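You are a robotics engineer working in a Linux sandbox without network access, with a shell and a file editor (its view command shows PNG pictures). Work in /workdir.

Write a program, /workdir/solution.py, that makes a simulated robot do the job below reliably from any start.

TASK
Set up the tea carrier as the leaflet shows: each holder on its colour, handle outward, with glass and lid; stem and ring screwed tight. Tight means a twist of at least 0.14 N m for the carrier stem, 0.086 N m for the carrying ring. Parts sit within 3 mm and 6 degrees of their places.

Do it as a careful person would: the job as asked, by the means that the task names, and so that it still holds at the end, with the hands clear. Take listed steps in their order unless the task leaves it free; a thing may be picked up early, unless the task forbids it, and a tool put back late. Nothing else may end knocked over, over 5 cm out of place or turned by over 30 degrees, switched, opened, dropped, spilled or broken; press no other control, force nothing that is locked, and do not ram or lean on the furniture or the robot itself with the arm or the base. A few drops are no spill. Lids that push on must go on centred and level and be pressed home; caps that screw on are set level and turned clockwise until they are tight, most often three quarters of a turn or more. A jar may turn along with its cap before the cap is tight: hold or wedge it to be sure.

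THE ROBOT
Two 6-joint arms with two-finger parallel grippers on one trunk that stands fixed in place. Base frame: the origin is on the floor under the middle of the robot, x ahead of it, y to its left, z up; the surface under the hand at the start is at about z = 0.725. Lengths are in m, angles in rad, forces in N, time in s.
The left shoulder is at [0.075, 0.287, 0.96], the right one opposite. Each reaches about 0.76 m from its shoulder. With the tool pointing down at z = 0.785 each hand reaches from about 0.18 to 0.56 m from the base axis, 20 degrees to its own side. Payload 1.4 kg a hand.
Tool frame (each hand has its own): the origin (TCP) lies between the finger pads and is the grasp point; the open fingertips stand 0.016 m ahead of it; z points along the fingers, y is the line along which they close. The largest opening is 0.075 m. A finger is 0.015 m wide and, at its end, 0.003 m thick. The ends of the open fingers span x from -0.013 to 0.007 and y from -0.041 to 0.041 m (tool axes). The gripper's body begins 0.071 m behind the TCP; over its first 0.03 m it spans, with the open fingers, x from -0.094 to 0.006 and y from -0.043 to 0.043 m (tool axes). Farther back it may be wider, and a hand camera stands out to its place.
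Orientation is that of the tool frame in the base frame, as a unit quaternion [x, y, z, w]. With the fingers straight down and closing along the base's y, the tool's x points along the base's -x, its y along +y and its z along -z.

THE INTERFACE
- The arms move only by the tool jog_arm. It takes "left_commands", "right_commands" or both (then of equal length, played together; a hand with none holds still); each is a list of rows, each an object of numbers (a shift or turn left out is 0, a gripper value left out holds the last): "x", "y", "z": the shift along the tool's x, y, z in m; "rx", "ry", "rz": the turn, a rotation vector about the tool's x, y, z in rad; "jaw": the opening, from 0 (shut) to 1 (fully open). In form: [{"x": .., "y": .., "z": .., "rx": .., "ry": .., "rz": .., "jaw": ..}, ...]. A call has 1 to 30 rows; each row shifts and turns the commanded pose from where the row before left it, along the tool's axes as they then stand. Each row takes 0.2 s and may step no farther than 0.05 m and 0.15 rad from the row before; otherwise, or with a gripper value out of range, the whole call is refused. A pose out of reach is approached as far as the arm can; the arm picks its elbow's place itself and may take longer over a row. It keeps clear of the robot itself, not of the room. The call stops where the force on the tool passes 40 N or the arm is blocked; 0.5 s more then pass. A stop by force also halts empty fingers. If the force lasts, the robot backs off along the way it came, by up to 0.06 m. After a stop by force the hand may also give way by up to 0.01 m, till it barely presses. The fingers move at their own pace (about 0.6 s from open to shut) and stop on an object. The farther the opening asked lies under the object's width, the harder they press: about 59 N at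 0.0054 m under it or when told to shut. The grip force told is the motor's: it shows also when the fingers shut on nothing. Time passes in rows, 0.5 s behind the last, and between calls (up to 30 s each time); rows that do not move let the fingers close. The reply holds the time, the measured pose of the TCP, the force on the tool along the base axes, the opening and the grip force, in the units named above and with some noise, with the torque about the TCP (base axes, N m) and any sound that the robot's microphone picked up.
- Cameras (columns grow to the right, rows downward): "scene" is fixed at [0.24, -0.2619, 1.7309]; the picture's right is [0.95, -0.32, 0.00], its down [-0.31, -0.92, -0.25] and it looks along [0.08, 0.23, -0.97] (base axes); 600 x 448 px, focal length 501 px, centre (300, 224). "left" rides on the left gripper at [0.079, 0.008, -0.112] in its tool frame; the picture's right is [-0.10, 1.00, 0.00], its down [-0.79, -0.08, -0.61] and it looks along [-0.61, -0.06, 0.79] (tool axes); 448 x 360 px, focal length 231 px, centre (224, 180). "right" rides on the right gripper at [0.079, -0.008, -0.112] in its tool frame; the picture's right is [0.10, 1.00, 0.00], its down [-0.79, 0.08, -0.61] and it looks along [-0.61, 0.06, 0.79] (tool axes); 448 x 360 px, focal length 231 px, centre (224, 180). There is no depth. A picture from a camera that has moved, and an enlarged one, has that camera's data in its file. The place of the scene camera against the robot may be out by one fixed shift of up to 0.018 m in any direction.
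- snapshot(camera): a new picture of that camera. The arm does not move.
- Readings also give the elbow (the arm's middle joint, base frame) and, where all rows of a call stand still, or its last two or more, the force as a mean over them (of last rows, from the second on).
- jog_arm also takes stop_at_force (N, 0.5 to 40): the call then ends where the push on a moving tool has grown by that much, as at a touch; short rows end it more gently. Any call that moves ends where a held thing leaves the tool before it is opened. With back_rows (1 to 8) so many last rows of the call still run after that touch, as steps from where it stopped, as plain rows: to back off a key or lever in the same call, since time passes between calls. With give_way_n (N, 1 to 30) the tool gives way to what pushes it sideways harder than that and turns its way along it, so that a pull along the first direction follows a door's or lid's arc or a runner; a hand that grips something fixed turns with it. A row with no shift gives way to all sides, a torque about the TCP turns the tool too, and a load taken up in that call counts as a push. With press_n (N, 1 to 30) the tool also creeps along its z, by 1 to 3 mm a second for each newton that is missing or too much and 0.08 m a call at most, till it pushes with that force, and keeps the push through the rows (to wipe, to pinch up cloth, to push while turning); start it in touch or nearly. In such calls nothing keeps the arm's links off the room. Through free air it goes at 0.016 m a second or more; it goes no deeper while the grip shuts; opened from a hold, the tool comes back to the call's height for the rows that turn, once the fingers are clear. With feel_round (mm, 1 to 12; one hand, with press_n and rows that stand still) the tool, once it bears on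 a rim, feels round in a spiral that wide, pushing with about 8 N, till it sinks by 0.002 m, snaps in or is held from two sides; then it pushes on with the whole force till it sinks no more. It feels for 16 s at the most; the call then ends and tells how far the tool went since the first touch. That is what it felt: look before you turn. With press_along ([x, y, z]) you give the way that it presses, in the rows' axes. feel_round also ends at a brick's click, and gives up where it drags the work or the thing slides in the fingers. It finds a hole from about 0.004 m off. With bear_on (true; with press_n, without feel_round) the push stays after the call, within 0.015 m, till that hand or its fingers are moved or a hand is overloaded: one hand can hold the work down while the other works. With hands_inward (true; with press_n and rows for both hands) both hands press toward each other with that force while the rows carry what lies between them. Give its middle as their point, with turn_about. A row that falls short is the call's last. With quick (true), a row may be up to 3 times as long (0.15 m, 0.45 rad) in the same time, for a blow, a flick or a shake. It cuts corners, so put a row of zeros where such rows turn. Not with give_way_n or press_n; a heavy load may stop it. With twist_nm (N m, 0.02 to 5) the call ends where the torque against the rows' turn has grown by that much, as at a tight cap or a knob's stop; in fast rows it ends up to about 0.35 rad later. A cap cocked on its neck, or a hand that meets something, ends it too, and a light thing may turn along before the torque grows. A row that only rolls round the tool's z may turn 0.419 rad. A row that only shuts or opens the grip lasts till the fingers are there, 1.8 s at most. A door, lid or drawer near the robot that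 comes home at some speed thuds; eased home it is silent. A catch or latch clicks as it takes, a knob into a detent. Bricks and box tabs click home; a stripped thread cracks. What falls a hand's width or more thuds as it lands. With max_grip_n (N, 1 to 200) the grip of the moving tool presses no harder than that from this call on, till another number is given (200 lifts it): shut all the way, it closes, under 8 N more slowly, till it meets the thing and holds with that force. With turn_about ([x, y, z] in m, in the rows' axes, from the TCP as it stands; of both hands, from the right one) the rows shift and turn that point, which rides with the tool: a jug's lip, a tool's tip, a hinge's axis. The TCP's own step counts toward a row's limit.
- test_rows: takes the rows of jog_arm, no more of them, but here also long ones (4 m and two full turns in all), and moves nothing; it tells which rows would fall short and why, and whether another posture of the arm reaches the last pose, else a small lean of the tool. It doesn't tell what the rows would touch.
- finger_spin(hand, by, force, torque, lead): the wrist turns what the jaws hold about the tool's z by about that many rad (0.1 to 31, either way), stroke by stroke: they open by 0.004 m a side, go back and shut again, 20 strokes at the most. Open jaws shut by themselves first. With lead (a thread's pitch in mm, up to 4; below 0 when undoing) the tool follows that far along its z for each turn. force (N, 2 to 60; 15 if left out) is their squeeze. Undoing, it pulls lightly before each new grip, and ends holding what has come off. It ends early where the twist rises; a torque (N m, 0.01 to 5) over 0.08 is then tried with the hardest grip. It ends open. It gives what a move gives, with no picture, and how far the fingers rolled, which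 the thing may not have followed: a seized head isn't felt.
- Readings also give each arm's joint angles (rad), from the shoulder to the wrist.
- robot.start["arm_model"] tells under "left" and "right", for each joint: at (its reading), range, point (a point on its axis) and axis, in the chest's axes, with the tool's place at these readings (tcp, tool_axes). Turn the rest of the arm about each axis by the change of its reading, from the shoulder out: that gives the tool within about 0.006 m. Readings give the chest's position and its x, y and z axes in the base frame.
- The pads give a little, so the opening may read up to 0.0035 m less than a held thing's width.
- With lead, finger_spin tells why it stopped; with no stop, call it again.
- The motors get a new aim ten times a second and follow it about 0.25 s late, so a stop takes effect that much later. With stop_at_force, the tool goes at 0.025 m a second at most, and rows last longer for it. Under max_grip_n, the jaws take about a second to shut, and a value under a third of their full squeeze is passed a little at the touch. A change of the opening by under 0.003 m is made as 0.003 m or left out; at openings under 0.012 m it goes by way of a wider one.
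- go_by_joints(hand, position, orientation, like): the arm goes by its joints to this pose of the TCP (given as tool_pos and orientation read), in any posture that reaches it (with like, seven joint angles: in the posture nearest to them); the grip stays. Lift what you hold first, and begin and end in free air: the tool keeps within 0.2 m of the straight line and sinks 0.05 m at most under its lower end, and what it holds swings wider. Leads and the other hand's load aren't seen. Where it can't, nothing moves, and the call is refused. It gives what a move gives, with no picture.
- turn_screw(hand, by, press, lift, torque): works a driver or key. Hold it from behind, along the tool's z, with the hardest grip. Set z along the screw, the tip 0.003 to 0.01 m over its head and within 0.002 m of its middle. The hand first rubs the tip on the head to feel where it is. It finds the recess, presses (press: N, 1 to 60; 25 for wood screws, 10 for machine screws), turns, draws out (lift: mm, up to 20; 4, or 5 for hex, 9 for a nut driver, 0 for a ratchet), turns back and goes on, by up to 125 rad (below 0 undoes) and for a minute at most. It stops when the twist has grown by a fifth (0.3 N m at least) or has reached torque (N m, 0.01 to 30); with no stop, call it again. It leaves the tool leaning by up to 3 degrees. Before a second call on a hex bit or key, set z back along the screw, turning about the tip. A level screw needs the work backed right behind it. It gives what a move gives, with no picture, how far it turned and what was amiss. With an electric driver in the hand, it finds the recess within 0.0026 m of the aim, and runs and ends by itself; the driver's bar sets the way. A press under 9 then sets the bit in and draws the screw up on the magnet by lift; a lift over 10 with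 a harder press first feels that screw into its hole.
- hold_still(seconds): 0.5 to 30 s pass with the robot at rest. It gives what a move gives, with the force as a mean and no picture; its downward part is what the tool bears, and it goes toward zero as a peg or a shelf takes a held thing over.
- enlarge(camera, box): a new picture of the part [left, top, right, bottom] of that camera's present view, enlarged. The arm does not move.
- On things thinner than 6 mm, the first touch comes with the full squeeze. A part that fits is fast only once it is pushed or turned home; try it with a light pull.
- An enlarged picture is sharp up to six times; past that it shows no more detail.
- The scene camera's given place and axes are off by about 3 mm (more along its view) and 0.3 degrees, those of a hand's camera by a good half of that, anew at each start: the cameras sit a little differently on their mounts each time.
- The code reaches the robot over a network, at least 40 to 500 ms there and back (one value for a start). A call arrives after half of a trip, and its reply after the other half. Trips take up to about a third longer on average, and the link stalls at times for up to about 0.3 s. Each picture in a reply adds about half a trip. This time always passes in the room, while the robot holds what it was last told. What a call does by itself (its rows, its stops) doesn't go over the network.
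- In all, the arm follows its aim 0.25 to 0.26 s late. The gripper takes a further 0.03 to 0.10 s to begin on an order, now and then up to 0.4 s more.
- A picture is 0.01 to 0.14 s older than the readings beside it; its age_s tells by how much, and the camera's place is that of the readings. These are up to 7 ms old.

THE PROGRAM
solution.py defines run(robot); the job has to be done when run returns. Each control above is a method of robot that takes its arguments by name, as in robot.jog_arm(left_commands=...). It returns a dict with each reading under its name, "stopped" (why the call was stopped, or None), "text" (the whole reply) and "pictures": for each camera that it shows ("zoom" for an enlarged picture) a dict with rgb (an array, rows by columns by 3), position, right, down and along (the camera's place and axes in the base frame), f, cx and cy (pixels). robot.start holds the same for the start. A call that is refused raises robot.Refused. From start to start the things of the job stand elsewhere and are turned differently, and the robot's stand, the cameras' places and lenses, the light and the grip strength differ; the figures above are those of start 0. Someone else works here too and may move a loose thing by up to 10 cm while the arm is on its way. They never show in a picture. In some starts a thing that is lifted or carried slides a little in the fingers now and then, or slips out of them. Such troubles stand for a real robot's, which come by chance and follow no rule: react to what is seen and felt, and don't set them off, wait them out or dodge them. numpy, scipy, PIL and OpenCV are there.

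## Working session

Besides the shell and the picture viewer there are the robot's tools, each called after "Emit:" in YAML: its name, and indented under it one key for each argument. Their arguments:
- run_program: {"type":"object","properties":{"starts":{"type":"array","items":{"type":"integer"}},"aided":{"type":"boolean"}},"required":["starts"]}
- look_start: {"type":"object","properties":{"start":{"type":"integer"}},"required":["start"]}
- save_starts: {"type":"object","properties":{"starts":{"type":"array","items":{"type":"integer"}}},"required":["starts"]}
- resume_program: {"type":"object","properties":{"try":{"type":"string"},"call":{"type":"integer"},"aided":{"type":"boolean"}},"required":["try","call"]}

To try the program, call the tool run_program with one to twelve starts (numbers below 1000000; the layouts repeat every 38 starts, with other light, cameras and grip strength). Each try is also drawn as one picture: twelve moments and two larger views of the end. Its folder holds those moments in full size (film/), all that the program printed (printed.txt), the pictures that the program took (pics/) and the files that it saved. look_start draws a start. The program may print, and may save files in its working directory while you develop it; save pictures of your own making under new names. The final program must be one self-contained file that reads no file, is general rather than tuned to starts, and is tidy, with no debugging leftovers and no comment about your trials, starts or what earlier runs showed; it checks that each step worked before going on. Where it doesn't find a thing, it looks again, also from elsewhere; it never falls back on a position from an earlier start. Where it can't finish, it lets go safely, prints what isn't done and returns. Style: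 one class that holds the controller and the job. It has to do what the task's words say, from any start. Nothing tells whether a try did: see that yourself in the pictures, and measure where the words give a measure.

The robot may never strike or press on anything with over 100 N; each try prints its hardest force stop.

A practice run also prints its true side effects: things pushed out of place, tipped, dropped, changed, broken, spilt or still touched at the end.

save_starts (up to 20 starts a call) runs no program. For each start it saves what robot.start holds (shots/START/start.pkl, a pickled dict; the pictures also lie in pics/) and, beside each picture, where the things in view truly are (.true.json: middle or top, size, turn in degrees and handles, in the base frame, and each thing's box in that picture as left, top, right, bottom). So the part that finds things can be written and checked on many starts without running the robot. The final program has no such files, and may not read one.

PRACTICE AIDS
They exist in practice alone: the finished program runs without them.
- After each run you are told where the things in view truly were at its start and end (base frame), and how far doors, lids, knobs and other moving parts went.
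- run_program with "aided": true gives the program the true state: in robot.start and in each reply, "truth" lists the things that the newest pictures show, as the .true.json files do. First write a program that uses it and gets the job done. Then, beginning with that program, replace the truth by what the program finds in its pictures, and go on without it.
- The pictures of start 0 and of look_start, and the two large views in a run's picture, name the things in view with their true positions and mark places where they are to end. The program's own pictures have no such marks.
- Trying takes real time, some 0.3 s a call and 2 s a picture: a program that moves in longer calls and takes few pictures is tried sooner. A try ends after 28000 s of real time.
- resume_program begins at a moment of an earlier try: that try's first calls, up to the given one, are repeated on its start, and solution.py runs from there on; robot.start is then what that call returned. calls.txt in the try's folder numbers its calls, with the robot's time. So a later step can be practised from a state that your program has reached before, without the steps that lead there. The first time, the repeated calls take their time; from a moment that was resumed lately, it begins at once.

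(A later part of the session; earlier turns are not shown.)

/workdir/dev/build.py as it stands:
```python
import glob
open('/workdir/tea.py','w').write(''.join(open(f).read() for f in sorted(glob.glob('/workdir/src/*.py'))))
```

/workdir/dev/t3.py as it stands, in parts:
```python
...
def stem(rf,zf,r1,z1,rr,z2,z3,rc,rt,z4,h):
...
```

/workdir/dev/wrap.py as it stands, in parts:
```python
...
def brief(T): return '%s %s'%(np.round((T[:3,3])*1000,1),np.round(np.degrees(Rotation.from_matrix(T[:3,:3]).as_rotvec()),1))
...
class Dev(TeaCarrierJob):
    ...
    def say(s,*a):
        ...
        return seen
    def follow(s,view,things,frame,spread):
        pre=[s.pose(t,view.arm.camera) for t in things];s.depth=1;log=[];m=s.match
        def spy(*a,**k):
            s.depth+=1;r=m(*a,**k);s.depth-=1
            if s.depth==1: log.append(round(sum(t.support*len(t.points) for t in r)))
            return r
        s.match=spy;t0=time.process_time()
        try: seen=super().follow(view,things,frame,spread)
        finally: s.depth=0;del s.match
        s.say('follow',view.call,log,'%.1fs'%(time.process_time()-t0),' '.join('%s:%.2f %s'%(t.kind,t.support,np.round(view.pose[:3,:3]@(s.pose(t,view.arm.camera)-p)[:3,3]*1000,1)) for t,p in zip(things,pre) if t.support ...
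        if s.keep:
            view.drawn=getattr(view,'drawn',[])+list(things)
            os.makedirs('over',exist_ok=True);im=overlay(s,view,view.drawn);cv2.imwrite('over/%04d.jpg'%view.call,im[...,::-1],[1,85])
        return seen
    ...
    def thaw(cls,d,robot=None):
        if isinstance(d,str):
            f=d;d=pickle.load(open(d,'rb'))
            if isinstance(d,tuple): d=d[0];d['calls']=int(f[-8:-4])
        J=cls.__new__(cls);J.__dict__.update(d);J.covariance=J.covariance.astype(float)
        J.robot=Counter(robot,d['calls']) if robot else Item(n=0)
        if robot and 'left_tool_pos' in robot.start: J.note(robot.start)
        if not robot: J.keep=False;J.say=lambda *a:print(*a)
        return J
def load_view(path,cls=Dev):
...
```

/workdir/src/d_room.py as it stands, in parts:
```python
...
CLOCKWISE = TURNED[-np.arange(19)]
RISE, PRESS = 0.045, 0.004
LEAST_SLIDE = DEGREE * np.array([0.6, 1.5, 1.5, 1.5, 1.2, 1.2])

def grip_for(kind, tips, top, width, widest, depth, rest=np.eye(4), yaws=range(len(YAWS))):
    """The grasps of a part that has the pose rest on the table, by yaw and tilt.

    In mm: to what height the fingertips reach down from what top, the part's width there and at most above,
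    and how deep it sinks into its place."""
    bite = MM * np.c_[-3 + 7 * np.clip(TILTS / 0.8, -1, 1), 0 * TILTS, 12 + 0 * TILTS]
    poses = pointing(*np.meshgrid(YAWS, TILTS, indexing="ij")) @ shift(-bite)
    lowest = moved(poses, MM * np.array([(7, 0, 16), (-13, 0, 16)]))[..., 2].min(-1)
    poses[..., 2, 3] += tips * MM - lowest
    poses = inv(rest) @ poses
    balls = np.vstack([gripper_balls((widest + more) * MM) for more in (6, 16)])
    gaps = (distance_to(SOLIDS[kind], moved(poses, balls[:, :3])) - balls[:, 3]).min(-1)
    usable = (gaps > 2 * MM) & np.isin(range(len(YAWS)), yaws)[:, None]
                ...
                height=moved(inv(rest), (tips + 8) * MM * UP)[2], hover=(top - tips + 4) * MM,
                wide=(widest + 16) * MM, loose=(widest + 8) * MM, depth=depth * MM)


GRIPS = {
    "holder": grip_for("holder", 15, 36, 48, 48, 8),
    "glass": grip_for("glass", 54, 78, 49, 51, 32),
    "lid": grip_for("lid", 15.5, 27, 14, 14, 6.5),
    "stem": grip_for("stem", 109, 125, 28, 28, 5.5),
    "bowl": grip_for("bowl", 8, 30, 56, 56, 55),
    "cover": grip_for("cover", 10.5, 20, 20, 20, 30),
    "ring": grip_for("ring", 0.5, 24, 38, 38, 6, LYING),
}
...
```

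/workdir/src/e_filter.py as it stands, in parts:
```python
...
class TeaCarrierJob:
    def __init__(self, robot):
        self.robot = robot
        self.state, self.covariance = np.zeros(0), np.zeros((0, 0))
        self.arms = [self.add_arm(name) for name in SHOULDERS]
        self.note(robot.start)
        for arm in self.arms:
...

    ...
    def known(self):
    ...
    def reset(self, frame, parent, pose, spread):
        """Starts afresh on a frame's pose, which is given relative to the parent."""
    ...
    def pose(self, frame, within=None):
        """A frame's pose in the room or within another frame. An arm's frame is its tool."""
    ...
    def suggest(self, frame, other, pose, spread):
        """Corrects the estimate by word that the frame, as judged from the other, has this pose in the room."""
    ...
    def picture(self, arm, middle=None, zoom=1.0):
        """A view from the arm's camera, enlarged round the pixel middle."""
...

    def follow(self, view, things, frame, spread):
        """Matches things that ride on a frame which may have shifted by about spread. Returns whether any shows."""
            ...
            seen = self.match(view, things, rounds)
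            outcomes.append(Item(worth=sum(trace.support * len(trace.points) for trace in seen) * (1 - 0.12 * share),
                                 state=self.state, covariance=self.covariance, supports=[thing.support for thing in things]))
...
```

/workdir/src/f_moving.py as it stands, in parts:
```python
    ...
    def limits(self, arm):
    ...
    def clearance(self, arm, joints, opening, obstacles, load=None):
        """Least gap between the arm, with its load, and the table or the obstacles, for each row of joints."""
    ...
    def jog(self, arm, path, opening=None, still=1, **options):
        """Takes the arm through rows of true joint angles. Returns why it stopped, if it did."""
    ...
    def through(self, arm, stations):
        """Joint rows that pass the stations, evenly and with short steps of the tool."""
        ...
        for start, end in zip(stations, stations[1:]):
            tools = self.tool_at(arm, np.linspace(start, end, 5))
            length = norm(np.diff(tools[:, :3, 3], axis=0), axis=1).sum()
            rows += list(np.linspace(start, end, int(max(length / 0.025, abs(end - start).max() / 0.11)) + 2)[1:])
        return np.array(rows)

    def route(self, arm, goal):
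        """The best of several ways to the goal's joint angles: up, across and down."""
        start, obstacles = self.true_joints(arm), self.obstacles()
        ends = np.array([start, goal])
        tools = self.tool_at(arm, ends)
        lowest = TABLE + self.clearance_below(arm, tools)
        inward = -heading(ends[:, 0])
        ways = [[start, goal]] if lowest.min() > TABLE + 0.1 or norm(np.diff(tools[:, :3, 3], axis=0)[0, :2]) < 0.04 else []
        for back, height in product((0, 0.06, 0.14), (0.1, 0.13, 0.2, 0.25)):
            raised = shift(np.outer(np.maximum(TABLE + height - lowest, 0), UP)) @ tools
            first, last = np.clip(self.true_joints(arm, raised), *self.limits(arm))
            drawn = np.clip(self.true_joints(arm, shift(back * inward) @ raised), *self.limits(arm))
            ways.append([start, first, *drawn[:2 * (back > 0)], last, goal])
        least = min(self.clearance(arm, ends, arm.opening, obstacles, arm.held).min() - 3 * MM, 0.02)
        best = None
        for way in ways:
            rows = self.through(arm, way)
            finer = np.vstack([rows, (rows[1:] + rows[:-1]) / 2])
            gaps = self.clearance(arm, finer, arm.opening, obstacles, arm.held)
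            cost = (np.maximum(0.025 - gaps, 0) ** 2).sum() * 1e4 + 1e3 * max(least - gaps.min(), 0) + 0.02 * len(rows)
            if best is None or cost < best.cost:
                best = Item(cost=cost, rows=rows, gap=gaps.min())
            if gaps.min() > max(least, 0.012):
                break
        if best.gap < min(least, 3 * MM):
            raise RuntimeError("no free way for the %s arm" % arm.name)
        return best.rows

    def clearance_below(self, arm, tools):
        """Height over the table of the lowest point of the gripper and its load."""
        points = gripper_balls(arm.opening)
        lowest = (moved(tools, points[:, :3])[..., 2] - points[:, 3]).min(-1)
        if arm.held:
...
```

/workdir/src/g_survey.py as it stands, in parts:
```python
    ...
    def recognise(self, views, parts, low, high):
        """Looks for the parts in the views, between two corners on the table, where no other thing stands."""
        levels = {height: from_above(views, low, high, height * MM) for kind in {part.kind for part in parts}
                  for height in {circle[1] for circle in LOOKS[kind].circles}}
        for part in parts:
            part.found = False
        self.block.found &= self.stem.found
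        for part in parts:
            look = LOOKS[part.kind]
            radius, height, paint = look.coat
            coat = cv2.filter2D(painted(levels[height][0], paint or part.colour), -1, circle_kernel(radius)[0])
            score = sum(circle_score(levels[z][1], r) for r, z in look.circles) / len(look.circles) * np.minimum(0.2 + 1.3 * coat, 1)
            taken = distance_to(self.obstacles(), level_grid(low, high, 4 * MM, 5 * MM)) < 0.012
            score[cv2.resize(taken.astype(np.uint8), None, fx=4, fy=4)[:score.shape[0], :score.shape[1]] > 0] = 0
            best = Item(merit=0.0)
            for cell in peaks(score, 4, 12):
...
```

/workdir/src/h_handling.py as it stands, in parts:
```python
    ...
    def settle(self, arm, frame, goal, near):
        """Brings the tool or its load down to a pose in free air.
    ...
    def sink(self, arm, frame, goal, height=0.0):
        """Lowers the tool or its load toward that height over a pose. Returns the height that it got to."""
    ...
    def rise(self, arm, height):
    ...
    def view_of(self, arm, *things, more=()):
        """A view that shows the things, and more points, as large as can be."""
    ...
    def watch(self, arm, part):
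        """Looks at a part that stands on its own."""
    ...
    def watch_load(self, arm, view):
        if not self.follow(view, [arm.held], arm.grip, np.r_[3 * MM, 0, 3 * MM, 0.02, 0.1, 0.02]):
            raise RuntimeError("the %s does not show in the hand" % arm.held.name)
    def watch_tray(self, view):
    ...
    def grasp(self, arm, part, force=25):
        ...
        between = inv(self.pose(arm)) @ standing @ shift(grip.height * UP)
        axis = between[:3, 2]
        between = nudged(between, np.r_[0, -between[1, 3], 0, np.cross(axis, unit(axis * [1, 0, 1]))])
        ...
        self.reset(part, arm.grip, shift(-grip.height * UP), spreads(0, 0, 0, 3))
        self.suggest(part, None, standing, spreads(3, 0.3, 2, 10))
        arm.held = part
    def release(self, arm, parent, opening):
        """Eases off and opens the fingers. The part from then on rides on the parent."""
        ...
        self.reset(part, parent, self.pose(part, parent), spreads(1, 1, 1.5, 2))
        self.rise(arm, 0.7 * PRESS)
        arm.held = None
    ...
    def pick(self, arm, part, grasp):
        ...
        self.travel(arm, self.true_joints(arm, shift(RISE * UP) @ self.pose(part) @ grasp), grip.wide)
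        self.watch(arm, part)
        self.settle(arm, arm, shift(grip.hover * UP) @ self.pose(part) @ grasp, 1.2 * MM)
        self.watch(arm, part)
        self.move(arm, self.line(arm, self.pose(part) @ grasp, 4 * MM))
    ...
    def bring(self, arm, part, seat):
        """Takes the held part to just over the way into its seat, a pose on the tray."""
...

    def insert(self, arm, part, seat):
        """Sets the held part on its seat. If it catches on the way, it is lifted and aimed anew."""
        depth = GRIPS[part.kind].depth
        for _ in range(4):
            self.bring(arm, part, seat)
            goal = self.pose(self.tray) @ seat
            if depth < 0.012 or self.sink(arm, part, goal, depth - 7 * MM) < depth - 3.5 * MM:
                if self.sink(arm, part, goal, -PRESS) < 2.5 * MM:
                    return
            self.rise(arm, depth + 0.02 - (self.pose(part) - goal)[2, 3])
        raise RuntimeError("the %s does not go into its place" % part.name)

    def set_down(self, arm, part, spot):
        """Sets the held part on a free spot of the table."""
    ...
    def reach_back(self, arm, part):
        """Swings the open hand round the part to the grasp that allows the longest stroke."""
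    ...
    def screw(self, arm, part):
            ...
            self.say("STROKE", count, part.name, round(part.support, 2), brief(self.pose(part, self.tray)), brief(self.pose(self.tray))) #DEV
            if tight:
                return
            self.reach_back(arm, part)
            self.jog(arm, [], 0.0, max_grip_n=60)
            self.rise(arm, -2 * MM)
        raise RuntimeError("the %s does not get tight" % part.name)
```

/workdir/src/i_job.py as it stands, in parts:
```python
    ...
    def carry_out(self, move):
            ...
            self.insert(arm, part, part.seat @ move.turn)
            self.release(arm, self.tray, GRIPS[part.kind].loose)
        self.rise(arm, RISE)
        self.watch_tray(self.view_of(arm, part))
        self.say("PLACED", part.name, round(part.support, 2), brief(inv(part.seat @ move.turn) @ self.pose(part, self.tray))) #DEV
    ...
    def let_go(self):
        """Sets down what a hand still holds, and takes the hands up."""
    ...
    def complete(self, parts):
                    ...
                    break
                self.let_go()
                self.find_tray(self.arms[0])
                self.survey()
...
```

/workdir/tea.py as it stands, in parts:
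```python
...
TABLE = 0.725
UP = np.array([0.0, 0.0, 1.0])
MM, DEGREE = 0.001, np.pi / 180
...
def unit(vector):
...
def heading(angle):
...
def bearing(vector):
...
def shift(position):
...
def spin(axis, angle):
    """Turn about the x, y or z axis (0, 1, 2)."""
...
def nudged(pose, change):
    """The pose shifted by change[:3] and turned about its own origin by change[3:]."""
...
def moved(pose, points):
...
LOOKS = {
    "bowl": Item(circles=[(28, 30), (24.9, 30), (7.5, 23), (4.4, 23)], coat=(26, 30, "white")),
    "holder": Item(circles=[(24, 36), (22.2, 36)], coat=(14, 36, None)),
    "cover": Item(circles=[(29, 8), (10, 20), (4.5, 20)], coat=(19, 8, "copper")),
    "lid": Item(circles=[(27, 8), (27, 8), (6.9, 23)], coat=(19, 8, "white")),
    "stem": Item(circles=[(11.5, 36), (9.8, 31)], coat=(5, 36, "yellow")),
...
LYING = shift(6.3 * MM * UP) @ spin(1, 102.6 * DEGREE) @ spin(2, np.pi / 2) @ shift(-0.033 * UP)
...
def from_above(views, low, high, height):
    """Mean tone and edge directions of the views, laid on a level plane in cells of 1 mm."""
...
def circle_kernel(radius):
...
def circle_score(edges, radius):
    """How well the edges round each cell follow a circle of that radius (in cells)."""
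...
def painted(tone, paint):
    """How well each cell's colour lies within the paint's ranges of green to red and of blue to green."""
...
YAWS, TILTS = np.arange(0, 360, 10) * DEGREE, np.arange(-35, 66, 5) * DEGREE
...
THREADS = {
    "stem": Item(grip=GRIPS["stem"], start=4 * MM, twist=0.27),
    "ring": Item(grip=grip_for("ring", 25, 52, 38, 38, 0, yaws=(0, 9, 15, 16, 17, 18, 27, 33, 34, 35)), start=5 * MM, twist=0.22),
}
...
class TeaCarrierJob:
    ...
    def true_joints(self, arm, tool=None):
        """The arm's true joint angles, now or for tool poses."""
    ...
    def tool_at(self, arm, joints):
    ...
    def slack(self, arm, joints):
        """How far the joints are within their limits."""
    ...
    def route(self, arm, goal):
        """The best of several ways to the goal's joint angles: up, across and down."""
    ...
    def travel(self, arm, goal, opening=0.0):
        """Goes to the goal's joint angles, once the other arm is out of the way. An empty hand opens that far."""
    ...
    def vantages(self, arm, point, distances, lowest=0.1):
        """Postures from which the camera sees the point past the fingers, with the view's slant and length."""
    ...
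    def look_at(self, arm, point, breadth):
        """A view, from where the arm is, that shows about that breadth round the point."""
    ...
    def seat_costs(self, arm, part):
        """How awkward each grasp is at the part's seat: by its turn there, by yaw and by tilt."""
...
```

View /workdir/dev/m2.png

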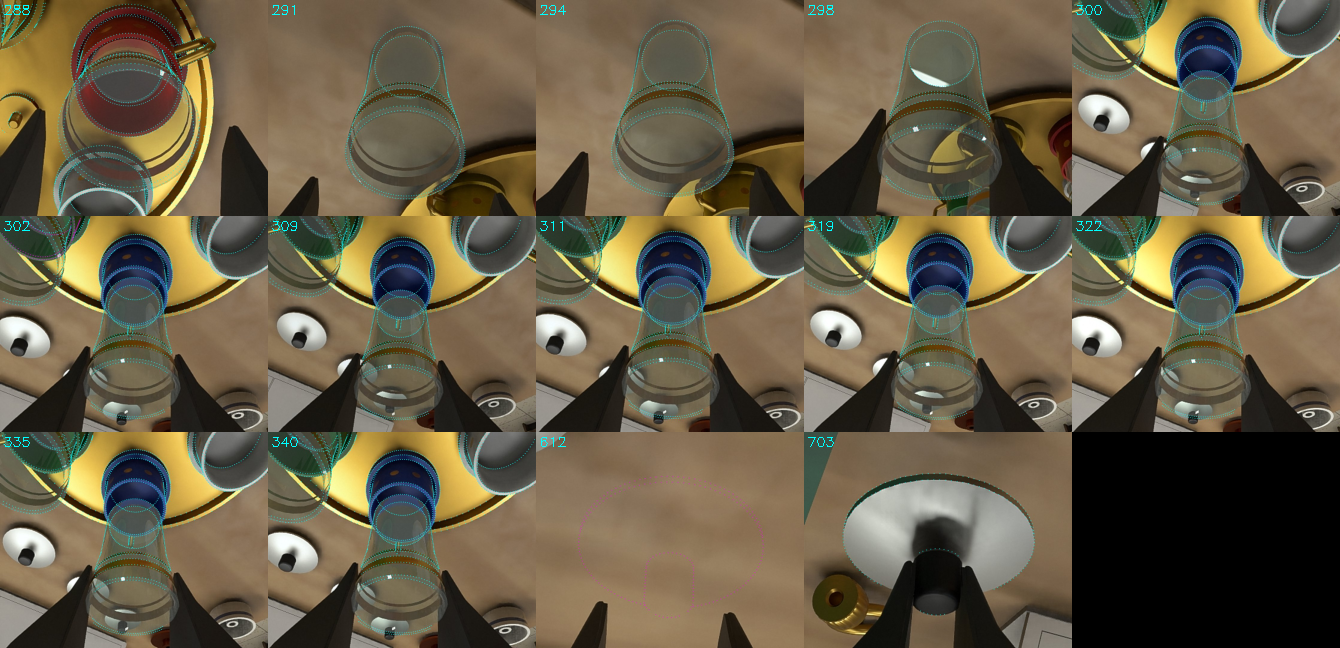

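View /workdir/dev/m.png

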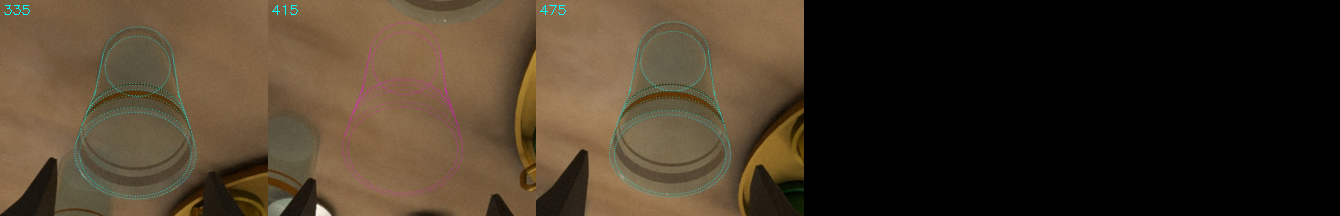

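```bash
cd /workdir && cat > dev/t8.py <<'E'
from wrap import *
J,v=load_view('/workdir/runs/025_start3/views/0703.pkl');arm=J.arms[1];part=arm.held
for t in J.known():
    if t.kind in('stem','ring','leaflet','block','tray') or t is part: print(t.name,brief(J.pose(t)))
print(brief(J.pose(arm)))
costs=J.seat_costs(arm,part);g=J.pose(arm,part);yaw=np.degrees(bearing(g[:3,1]))-90;print(yaw)
k=int(round(yaw/10))%36;turn=costs[:,k,12].argmin();seat=part.seat@spin(2,YAWS[turn]);print(costs[:,k,12].min())
goal=J.true_joints(arm,J.pose(J.tray)@shift((.0265)*UP)@seat@J.pose(arm,part));print(goal,J.true_joints(arm),J.slack(arm,goal))
c=J.clearance
def spy(arm,joints,*a):
    r=c(arm,joints,*a);i=r.argmin();print(len(r),i,round(r[i]*1e3,1),J.tool_at(arm,joints[i])[:3,3].round(3));return r
J.clearance=spy
try: J.route(arm,goal)
except Exception as e: print(e)
E
cd dev && python t8.py; tail -5 ../runs/025_start3/log.txt | cut -c1-200; python mv.py 025_start3 4 .6 r700-713; grep -n "follow.*glass" ../runs/025_start3/log.txt | sed -n '/^[0-9]*:29[0-9]\|^[0-9]*:30[0-9]/p' | cut -c1-100
```

```text
tray [435.4 -35.5 724.8] [  0.2  -0.1 178.2]
leaflet [710.1 -43.7 725. ] [0. 0. 0.]
block [ 558. -328.  725.] [0. 0. 0.]
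lid for the green place [ 638.6 -336.3  763.4] [-0.   0.8  0.1]
stem [ 559.5 -328.   725. ] [ 0.  -2.5  0. ]
ring [ 721.9 -346.9  738.5] [ 54.3 106.6  85.4]
[ 634.4 -337.9  795.1] [-26.3 154.4   5.8]
19.27257465307187
1.410427507251108
[ 0.49  0.66 -0.12 -0.95 -0.04 -0.11] [-0.08  1.31 -1.07 -0.61  0.17  0.39] 0.8618384744878801
2 0 11.1 [ 0.63 -0.34  0.8 ]
31 2 3.3 [ 0.59 -0.34  0.81]
31 2 -0.9 [ 0.59 -0.33  0.83]
41 3 -3.8 [ 0.58 -0.33  0.87]
49 5 -2.6 [ 0.57 -0.33  0.91]
51 34 -4.3 [ 0.58 -0.33  0.85]
49 6 -4.8 [ 0.58 -0.33  0.87]
55 3 -3.8 [ 0.58 -0.33  0.87]
61 5 -2.6 [ 0.57 -0.33  0.91]
65 43 -6.3 [ 0.54 -0.33  0.85]
63 6 -6.1 [ 0.57 -0.33  0.86]
69 3 -3.8 [ 0.58 -0.33  0.87]
75 5 -2.6 [ 0.57 -0.33  0.91]
no free way for the right arm
703 t1277 follow 703 [114, 119] 0.0s lid:0.72 [-1.2 -0.3 -0.4]
703 t1277 MISHAP no free way for the right arm
707 t1290   sink 0.008 [ 0.37  1.1   8.63 -0.05 -0.45  0.2 ] [0.7, -0.7, -0.4]
708 t1291   sink -0.004 [ 0.13 -0.09 -0.85 -0.12 -0.09 -0.16] [-0.2, 0.1, 0.2]
712 t1295 follow 712 [141, 142] 0.0s lid:0.62 [ 0.  -0.5 -0.3]
234:291 t554 follow 291 [241, 208] 0.1s glass:0.35 [1.1 1.9 0.3]
237:294 t559 follow 294 [213, 244] 0.1s glass:0.35 [-0.8  0.4  0.2]
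240:298 t565 follow 298 [198, 224] 0.1s glass:0.37 [0.9 0.1 0.2]
241:300 t571 follow 300 [184, 215] 0.1s glass:0.46 [-1.5 -0.5  2. ]
242:300 t571 follow 300 [660, 651] 0.2s tray:0.79 [-0.4  0.  -0.3] holder:0.30 [-0.3  0.1 -0.4] hold
244:302 t574 follow 302 [198, 199] 0.1s glass:0.41 [-0.1 -0.   0.2]
245:302 t574 follow 302 [608, 676] 0.3s tray:0.72 [-0.3  0.5  0.1] holder:0.50 [-0.3  0.6  0.2] hold
250:309 t586 follow 309 [207, 208] 0.0s glass:0.46 [-0.  -0.   0.1]
251:309 t586 follow 309 [580, 636] 0.2s tray:0.67 [ 3.  -0.4  1. ] holder:0.39 [ 3.  -0.4  1.3] hold
```

```bash
cd /workdir && cat > dev/ed.py <<'E'
def sub(p,a,b):
    p='/workdir/src/'+p;s=open(p).read();assert s.count(a)==1,(p,s.count(a),a);open(p,'w').write(s.replace(a,b))
def swap(p,a,b,new):
    "replace from marker a up to (not including) marker b"
    p='/workdir/src/'+p;s=open(p).read();i=s.index(a);j=s.index(b,i+1) if b else len(s);open(p,'w').write(s[:i]+new+s[j:])
E
python - <<'E'
import sys;sys.path.insert(0,'dev')
from ed import *
swap('f_moving.py','    def route(self','    def clearance_below','''    def route(self, arm, goal):
        """A free way to the goal's joint angles: up, across and down, and bent at random where that will not do."""
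        start, obstacles = self.true_joints(arm), self.obstacles()
        ends = np.array([start, goal])
        least = min(self.clearance(arm, ends, arm.opening, obstacles, arm.held).min() - 2 * MM, 0.012)

        def judged(stations):
            stations = np.clip(stations, *self.limits(arm))
            rows = self.through(arm, [start, *stations, goal])
            gaps = self.clearance(arm, np.vstack([rows, (rows[1:] + rows[:-1]) / 2]), arm.opening, obstacles, arm.held)
            cost = (np.maximum(0.025 - gaps, 0) ** 2).sum() * 1e4 + 3e3 * max(least - gaps.min(), 0) + 0.05 * len(rows)
            return Item(stations=stations, rows=rows, cost=cost, gap=gaps.min())

        tools = self.tool_at(arm, ends)
        heights, ways = self.clearance_below(arm, tools), []
        if heights.min() > 0.1 or norm(tools[0, :2, 3] - tools[1, :2, 3]) < 0.04:
            ways.append(np.array([(start + goal) / 2]))
        for back, height in product((0, 0.06, 0.14), (0.07, 0.1, 0.13, 0.2, 0.25)):
            raised = shift(np.outer(np.maximum(height - heights, 0), UP)) @ tools
            ways.append(self.true_joints(arm, np.r_[raised, shift(-back * heading(ends[:, 0])) @ raised][[0, 2, 3, 1]]))
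        best = judged(ways[0])
        for count in range(1, 500):
            if best.gap > least:
                break
            bend = self.random.normal(0, 0.15, best.stations.shape) * (self.random.random(best.stations.shape) < 0.15)
            best = min(best, judged(ways[count] if count < len(ways) else best.stations + bend), key=lambda way: way.cost)
        if count > len(ways): self.say("ROUTE", count, best.gap, least) #DEV
        if best.gap < min(least, 3 * MM):
            raise RuntimeError("no free way for the %s arm" % arm.name)
        return best.rows

''')
sub('f_moving.py','''            tools = self.tool_at(arm, np.linspace(start, end, 5))
            length = norm(np.diff(tools[:, :3, 3], axis=0), axis=1).sum()
            rows += list(np.linspace(start, end, int(max(length / 0.025, abs(end - start).max() / 0.11)) + 2)[1:])
''','''            tools = self.tool_at(arm, np.linspace(start, end, 5))
            length = norm(np.diff(tools[:, :3, 3], axis=0), axis=1).sum()
            rows += list(np.linspace(start, end, int(max(length / 0.025, abs(end - start).max() / 0.11)) + 2)[1:])
''')
sub('e_filter.py','        self.robot = robot\n','        self.robot, self.random = robot, np.random.default_rng(0)\n')
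# follow: reluctance
sub('e_filter.py','def follow(self, view, things, frame, spread):','def follow(self, view, things, frame, spread, doubt=0.12):')
sub('e_filter.py','(1 - 0.12 * share)','(1 - doubt * share)')
sub('h_handling.py','np.r_[3 * MM, 0, 3 * MM, 0.02, 0.1, 0.02]):','np.r_[3 * MM, 0, 3 * MM, 0.02, 0.1, 0.05], 0.22):')
swap('h_handling.py','        axis = between[:3, 2]','        self.suggest(part, None, standing','''        axis = between[:3, grip.axis]
        between = nudged(between, np.r_[0, -between[1, 3], 0, np.cross(axis, unit(axis * [1, 0, 1]))])
        self.reset(arm.grip, arm, between, np.r_[2 * MM, 0.2 * MM, 2 * MM, 0.012, 0.05, 0.012])
        self.covariance[arm.grip.slot, arm.grip.slot][3:, 3:] += np.outer(axis, axis) * (3 * DEGREE) ** 2
        self.reset(part, arm.grip, shift(-grip.height * UP), np.zeros(6))
''')
sub('d_room.py','rest=np.eye(4), yaws=range(len(YAWS))):','press=4, proud=3, rest=np.eye(4), yaws=range(len(YAWS))):')
sub('d_room.py','''    and how deep it sinks into its place."""''','''    how deep it sinks into its place, how far it is pressed on, and how proud of its seat it may seem to stop."""''')
sub('d_room.py','''depth=depth * MM)
''','''depth=depth * MM, press=press * MM, proud=proud * MM,
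                axis=abs(rest[2, :3]).argmax())
''')
sub('d_room.py','54, 78, 49, 51, 32)','54, 78, 49, 51, 32, proud=6)')
sub('d_room.py','15.5, 27, 14, 14, 6.5)','15.5, 27, 14, 14, 2.5, press=1.5, proud=3.5)')
sub('d_room.py','38, 38, 6, LYING)','38, 38, 6, rest=LYING)')
sub('d_room.py','RISE, PRESS = 0.045, 0.004','RISE = 0.045')
sub('h_handling.py','0.7 * PRESS','0.7 * GRIPS[part.kind].press')
swap('h_handling.py','    def insert(self','    def set_down','''    def insert(self, arm, part, seat):
        """Sets the held part on its seat. If it catches on the way, it is lifted and aimed anew."""
        grip = GRIPS[part.kind]
        for _ in range(4):
            self.bring(arm, part, seat)
            goal = self.pose(self.tray) @ seat
            if grip.depth < 0.012 or self.sink(arm, part, goal, grip.depth - 9 * MM) < grip.depth - 4.5 * MM:
                if self.sink(arm, part, goal, -grip.press) < grip.proud:
                    return
            self.rise(arm, grip.depth + 0.02 - (self.pose(part) - goal)[2, 3])
        raise RuntimeError("the %s does not go into its place" % part.name)

''')
sub('h_handling.py','self.sink(arm, part, goal, -PRESS)','self.sink(arm, part, goal, -GRIPS[part.kind].press)')
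sub('h_handling.py','''            if tight:
                return
            self.reach_back(arm, part)
            self.jog(arm, [], 0.0, max_grip_n=60)
''','''            if tight:
                return
            self.reach_back(arm, part)
            self.jog(arm, [], 0.0, max_grip_n=60)
            if arm.opening < 2 * MM:
                raise RuntimeError("the %s is off its thread" % part.name)
''')
sub('i_job.py','''            self.release(arm, self.tray, GRIPS[part.kind].loose)
''','''            self.release(arm, self.tray, GRIPS[part.kind].loose)
            part.pose[2, 3] = part.seat[2, 3]
''')
swap('g_survey.py','        levels = {height','            taken = ','''        for part in parts:
            part.found = False
        self.block.found &= self.stem.found
        levels = {}
        for part in parts:
            look = LOOKS[part.kind]
            levels = {z: levels.get(z) or from_above(views, low, high, z * MM) for z in {z for _, z in look.circles}}
            radius, height, paint = look.coat
            coat = cv2.filter2D(painted(levels[height][0], paint or part.colour), -1, circle_kernel(radius)[0])
            score = sum(circle_score(levels[z][1], r) for r, z in look.circles) / len(look.circles) * np.minimum(0.2 + 1.3 * coat, 1)
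''')
E
sed -i 's/def follow(s,view,things,frame,spread):/def follow(s,view,things,frame,spread,*aa):/; s/super().follow(view,things,frame,spread)/super().follow(view,things,frame,spread,*aa)/; s/J.covariance=J.covariance.astype(float)/J.covariance=J.covariance.astype(float);J.random=np.random.default_rng(0)/' dev/wrap.py
python dev/build.py; cd dev; sed -i 's/^J.clearance=spy/t0=time.time()/; s/^try: J.route(arm,goal)/try: r=J.route(arm,goal);print(len(r),time.time()-t0,J.tool_at(arm,r)[::3,:3,3].round(3))/' t8.py; python t8.py | tail -14
```

```text
19.27257465307187
1.410427507251108
[ 0.49  0.66 -0.12 -0.95 -0.04 -0.11] [-0.08  1.31 -1.07 -0.61  0.17  0.39] 0.8618384744878801
ROUTE 22 0.020018617862821685 0.009120167930320696
30 0.31240200996398926 [[ 0.63 -0.34  0.82]
 [ 0.62 -0.34  0.88]
 [ 0.61 -0.34  0.89]
 [ 0.61 -0.27  0.92]
 [ 0.59 -0.2   0.94]
 [ 0.56 -0.14  0.96]
 [ 0.52 -0.09  0.97]
 [ 0.52 -0.09  1.01]
 [ 0.52 -0.08  0.97]
 [ 0.5  -0.08  0.91]]
```

```bash
cd /workdir && python - <<'E'
import sys;sys.path.insert(0,'dev')
from ed import *
sub('h_handling.py','< grip.depth - 4.5 * MM:','< grip.depth - 3 * MM:')
sub('h_handling.py','''                if self.sink(arm, part, goal, -grip.press) < grip.proud:
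''','''                if self.sink(arm, part, goal, -grip.press) < grip.proud:
                    if part.kind in THREADS: #DEV
                        view = self.view_of(arm, part, more=[moved(goal, 0.04 * heading(YAWS) - 0.01 * UP)]); self.watch_load(arm, view); self.watch_tray(view); self.say("SEATED", brief(inv(seat) @ self.pose(part, self.tray))) #DEV
''')
sub('h_handling.py','''        self.watch(arm, part)
        self.settle(arm, arm,''','''        self.watch(arm, part)
        self.picture(arm) #DEV
        self.settle(arm, arm,''')
sub('i_job.py','''                self.let_go()
                self.find_tray''','''                lost = [self.pose(arm)[:3, 3] * [1, 1, 0] + TABLE * UP for arm in self.arms if arm.held and arm.opening < 3 * MM or "left the tool" in str(mishap) and arm.held] #DEV
                self.say("WHERE", [(arm.opening, brief(self.pose(arm.held))) for arm in self.arms if arm.held]) #DEV
                self.let_go()
                if lost: self.inspect_dev(lost[0]) #DEV
                self.find_tray''')
E
cat >> dev/wrap.py <<'E'
def inspect_dev(J,p):
    arm=J.arms[int(p[1]<0)];o=J.vantages(arm,p,(.28,.33),lowest=.16);seen=[]
    for k in range(3):
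        sc=-o.slant*.8+(np.min([norm(o.sight-s,axis=1) for s in seen],0) if seen else 0)
        i=sc.argmax();seen.append(o.sight[i]);J.travel(arm,o.joints[i]);v=J.look_at(arm,p,.22);J.say('DROPVIEW',v.call)
Dev.inspect_dev=inspect_dev
E
python dev/build.py; python -c "import tea"
```

```text
(no output)
```

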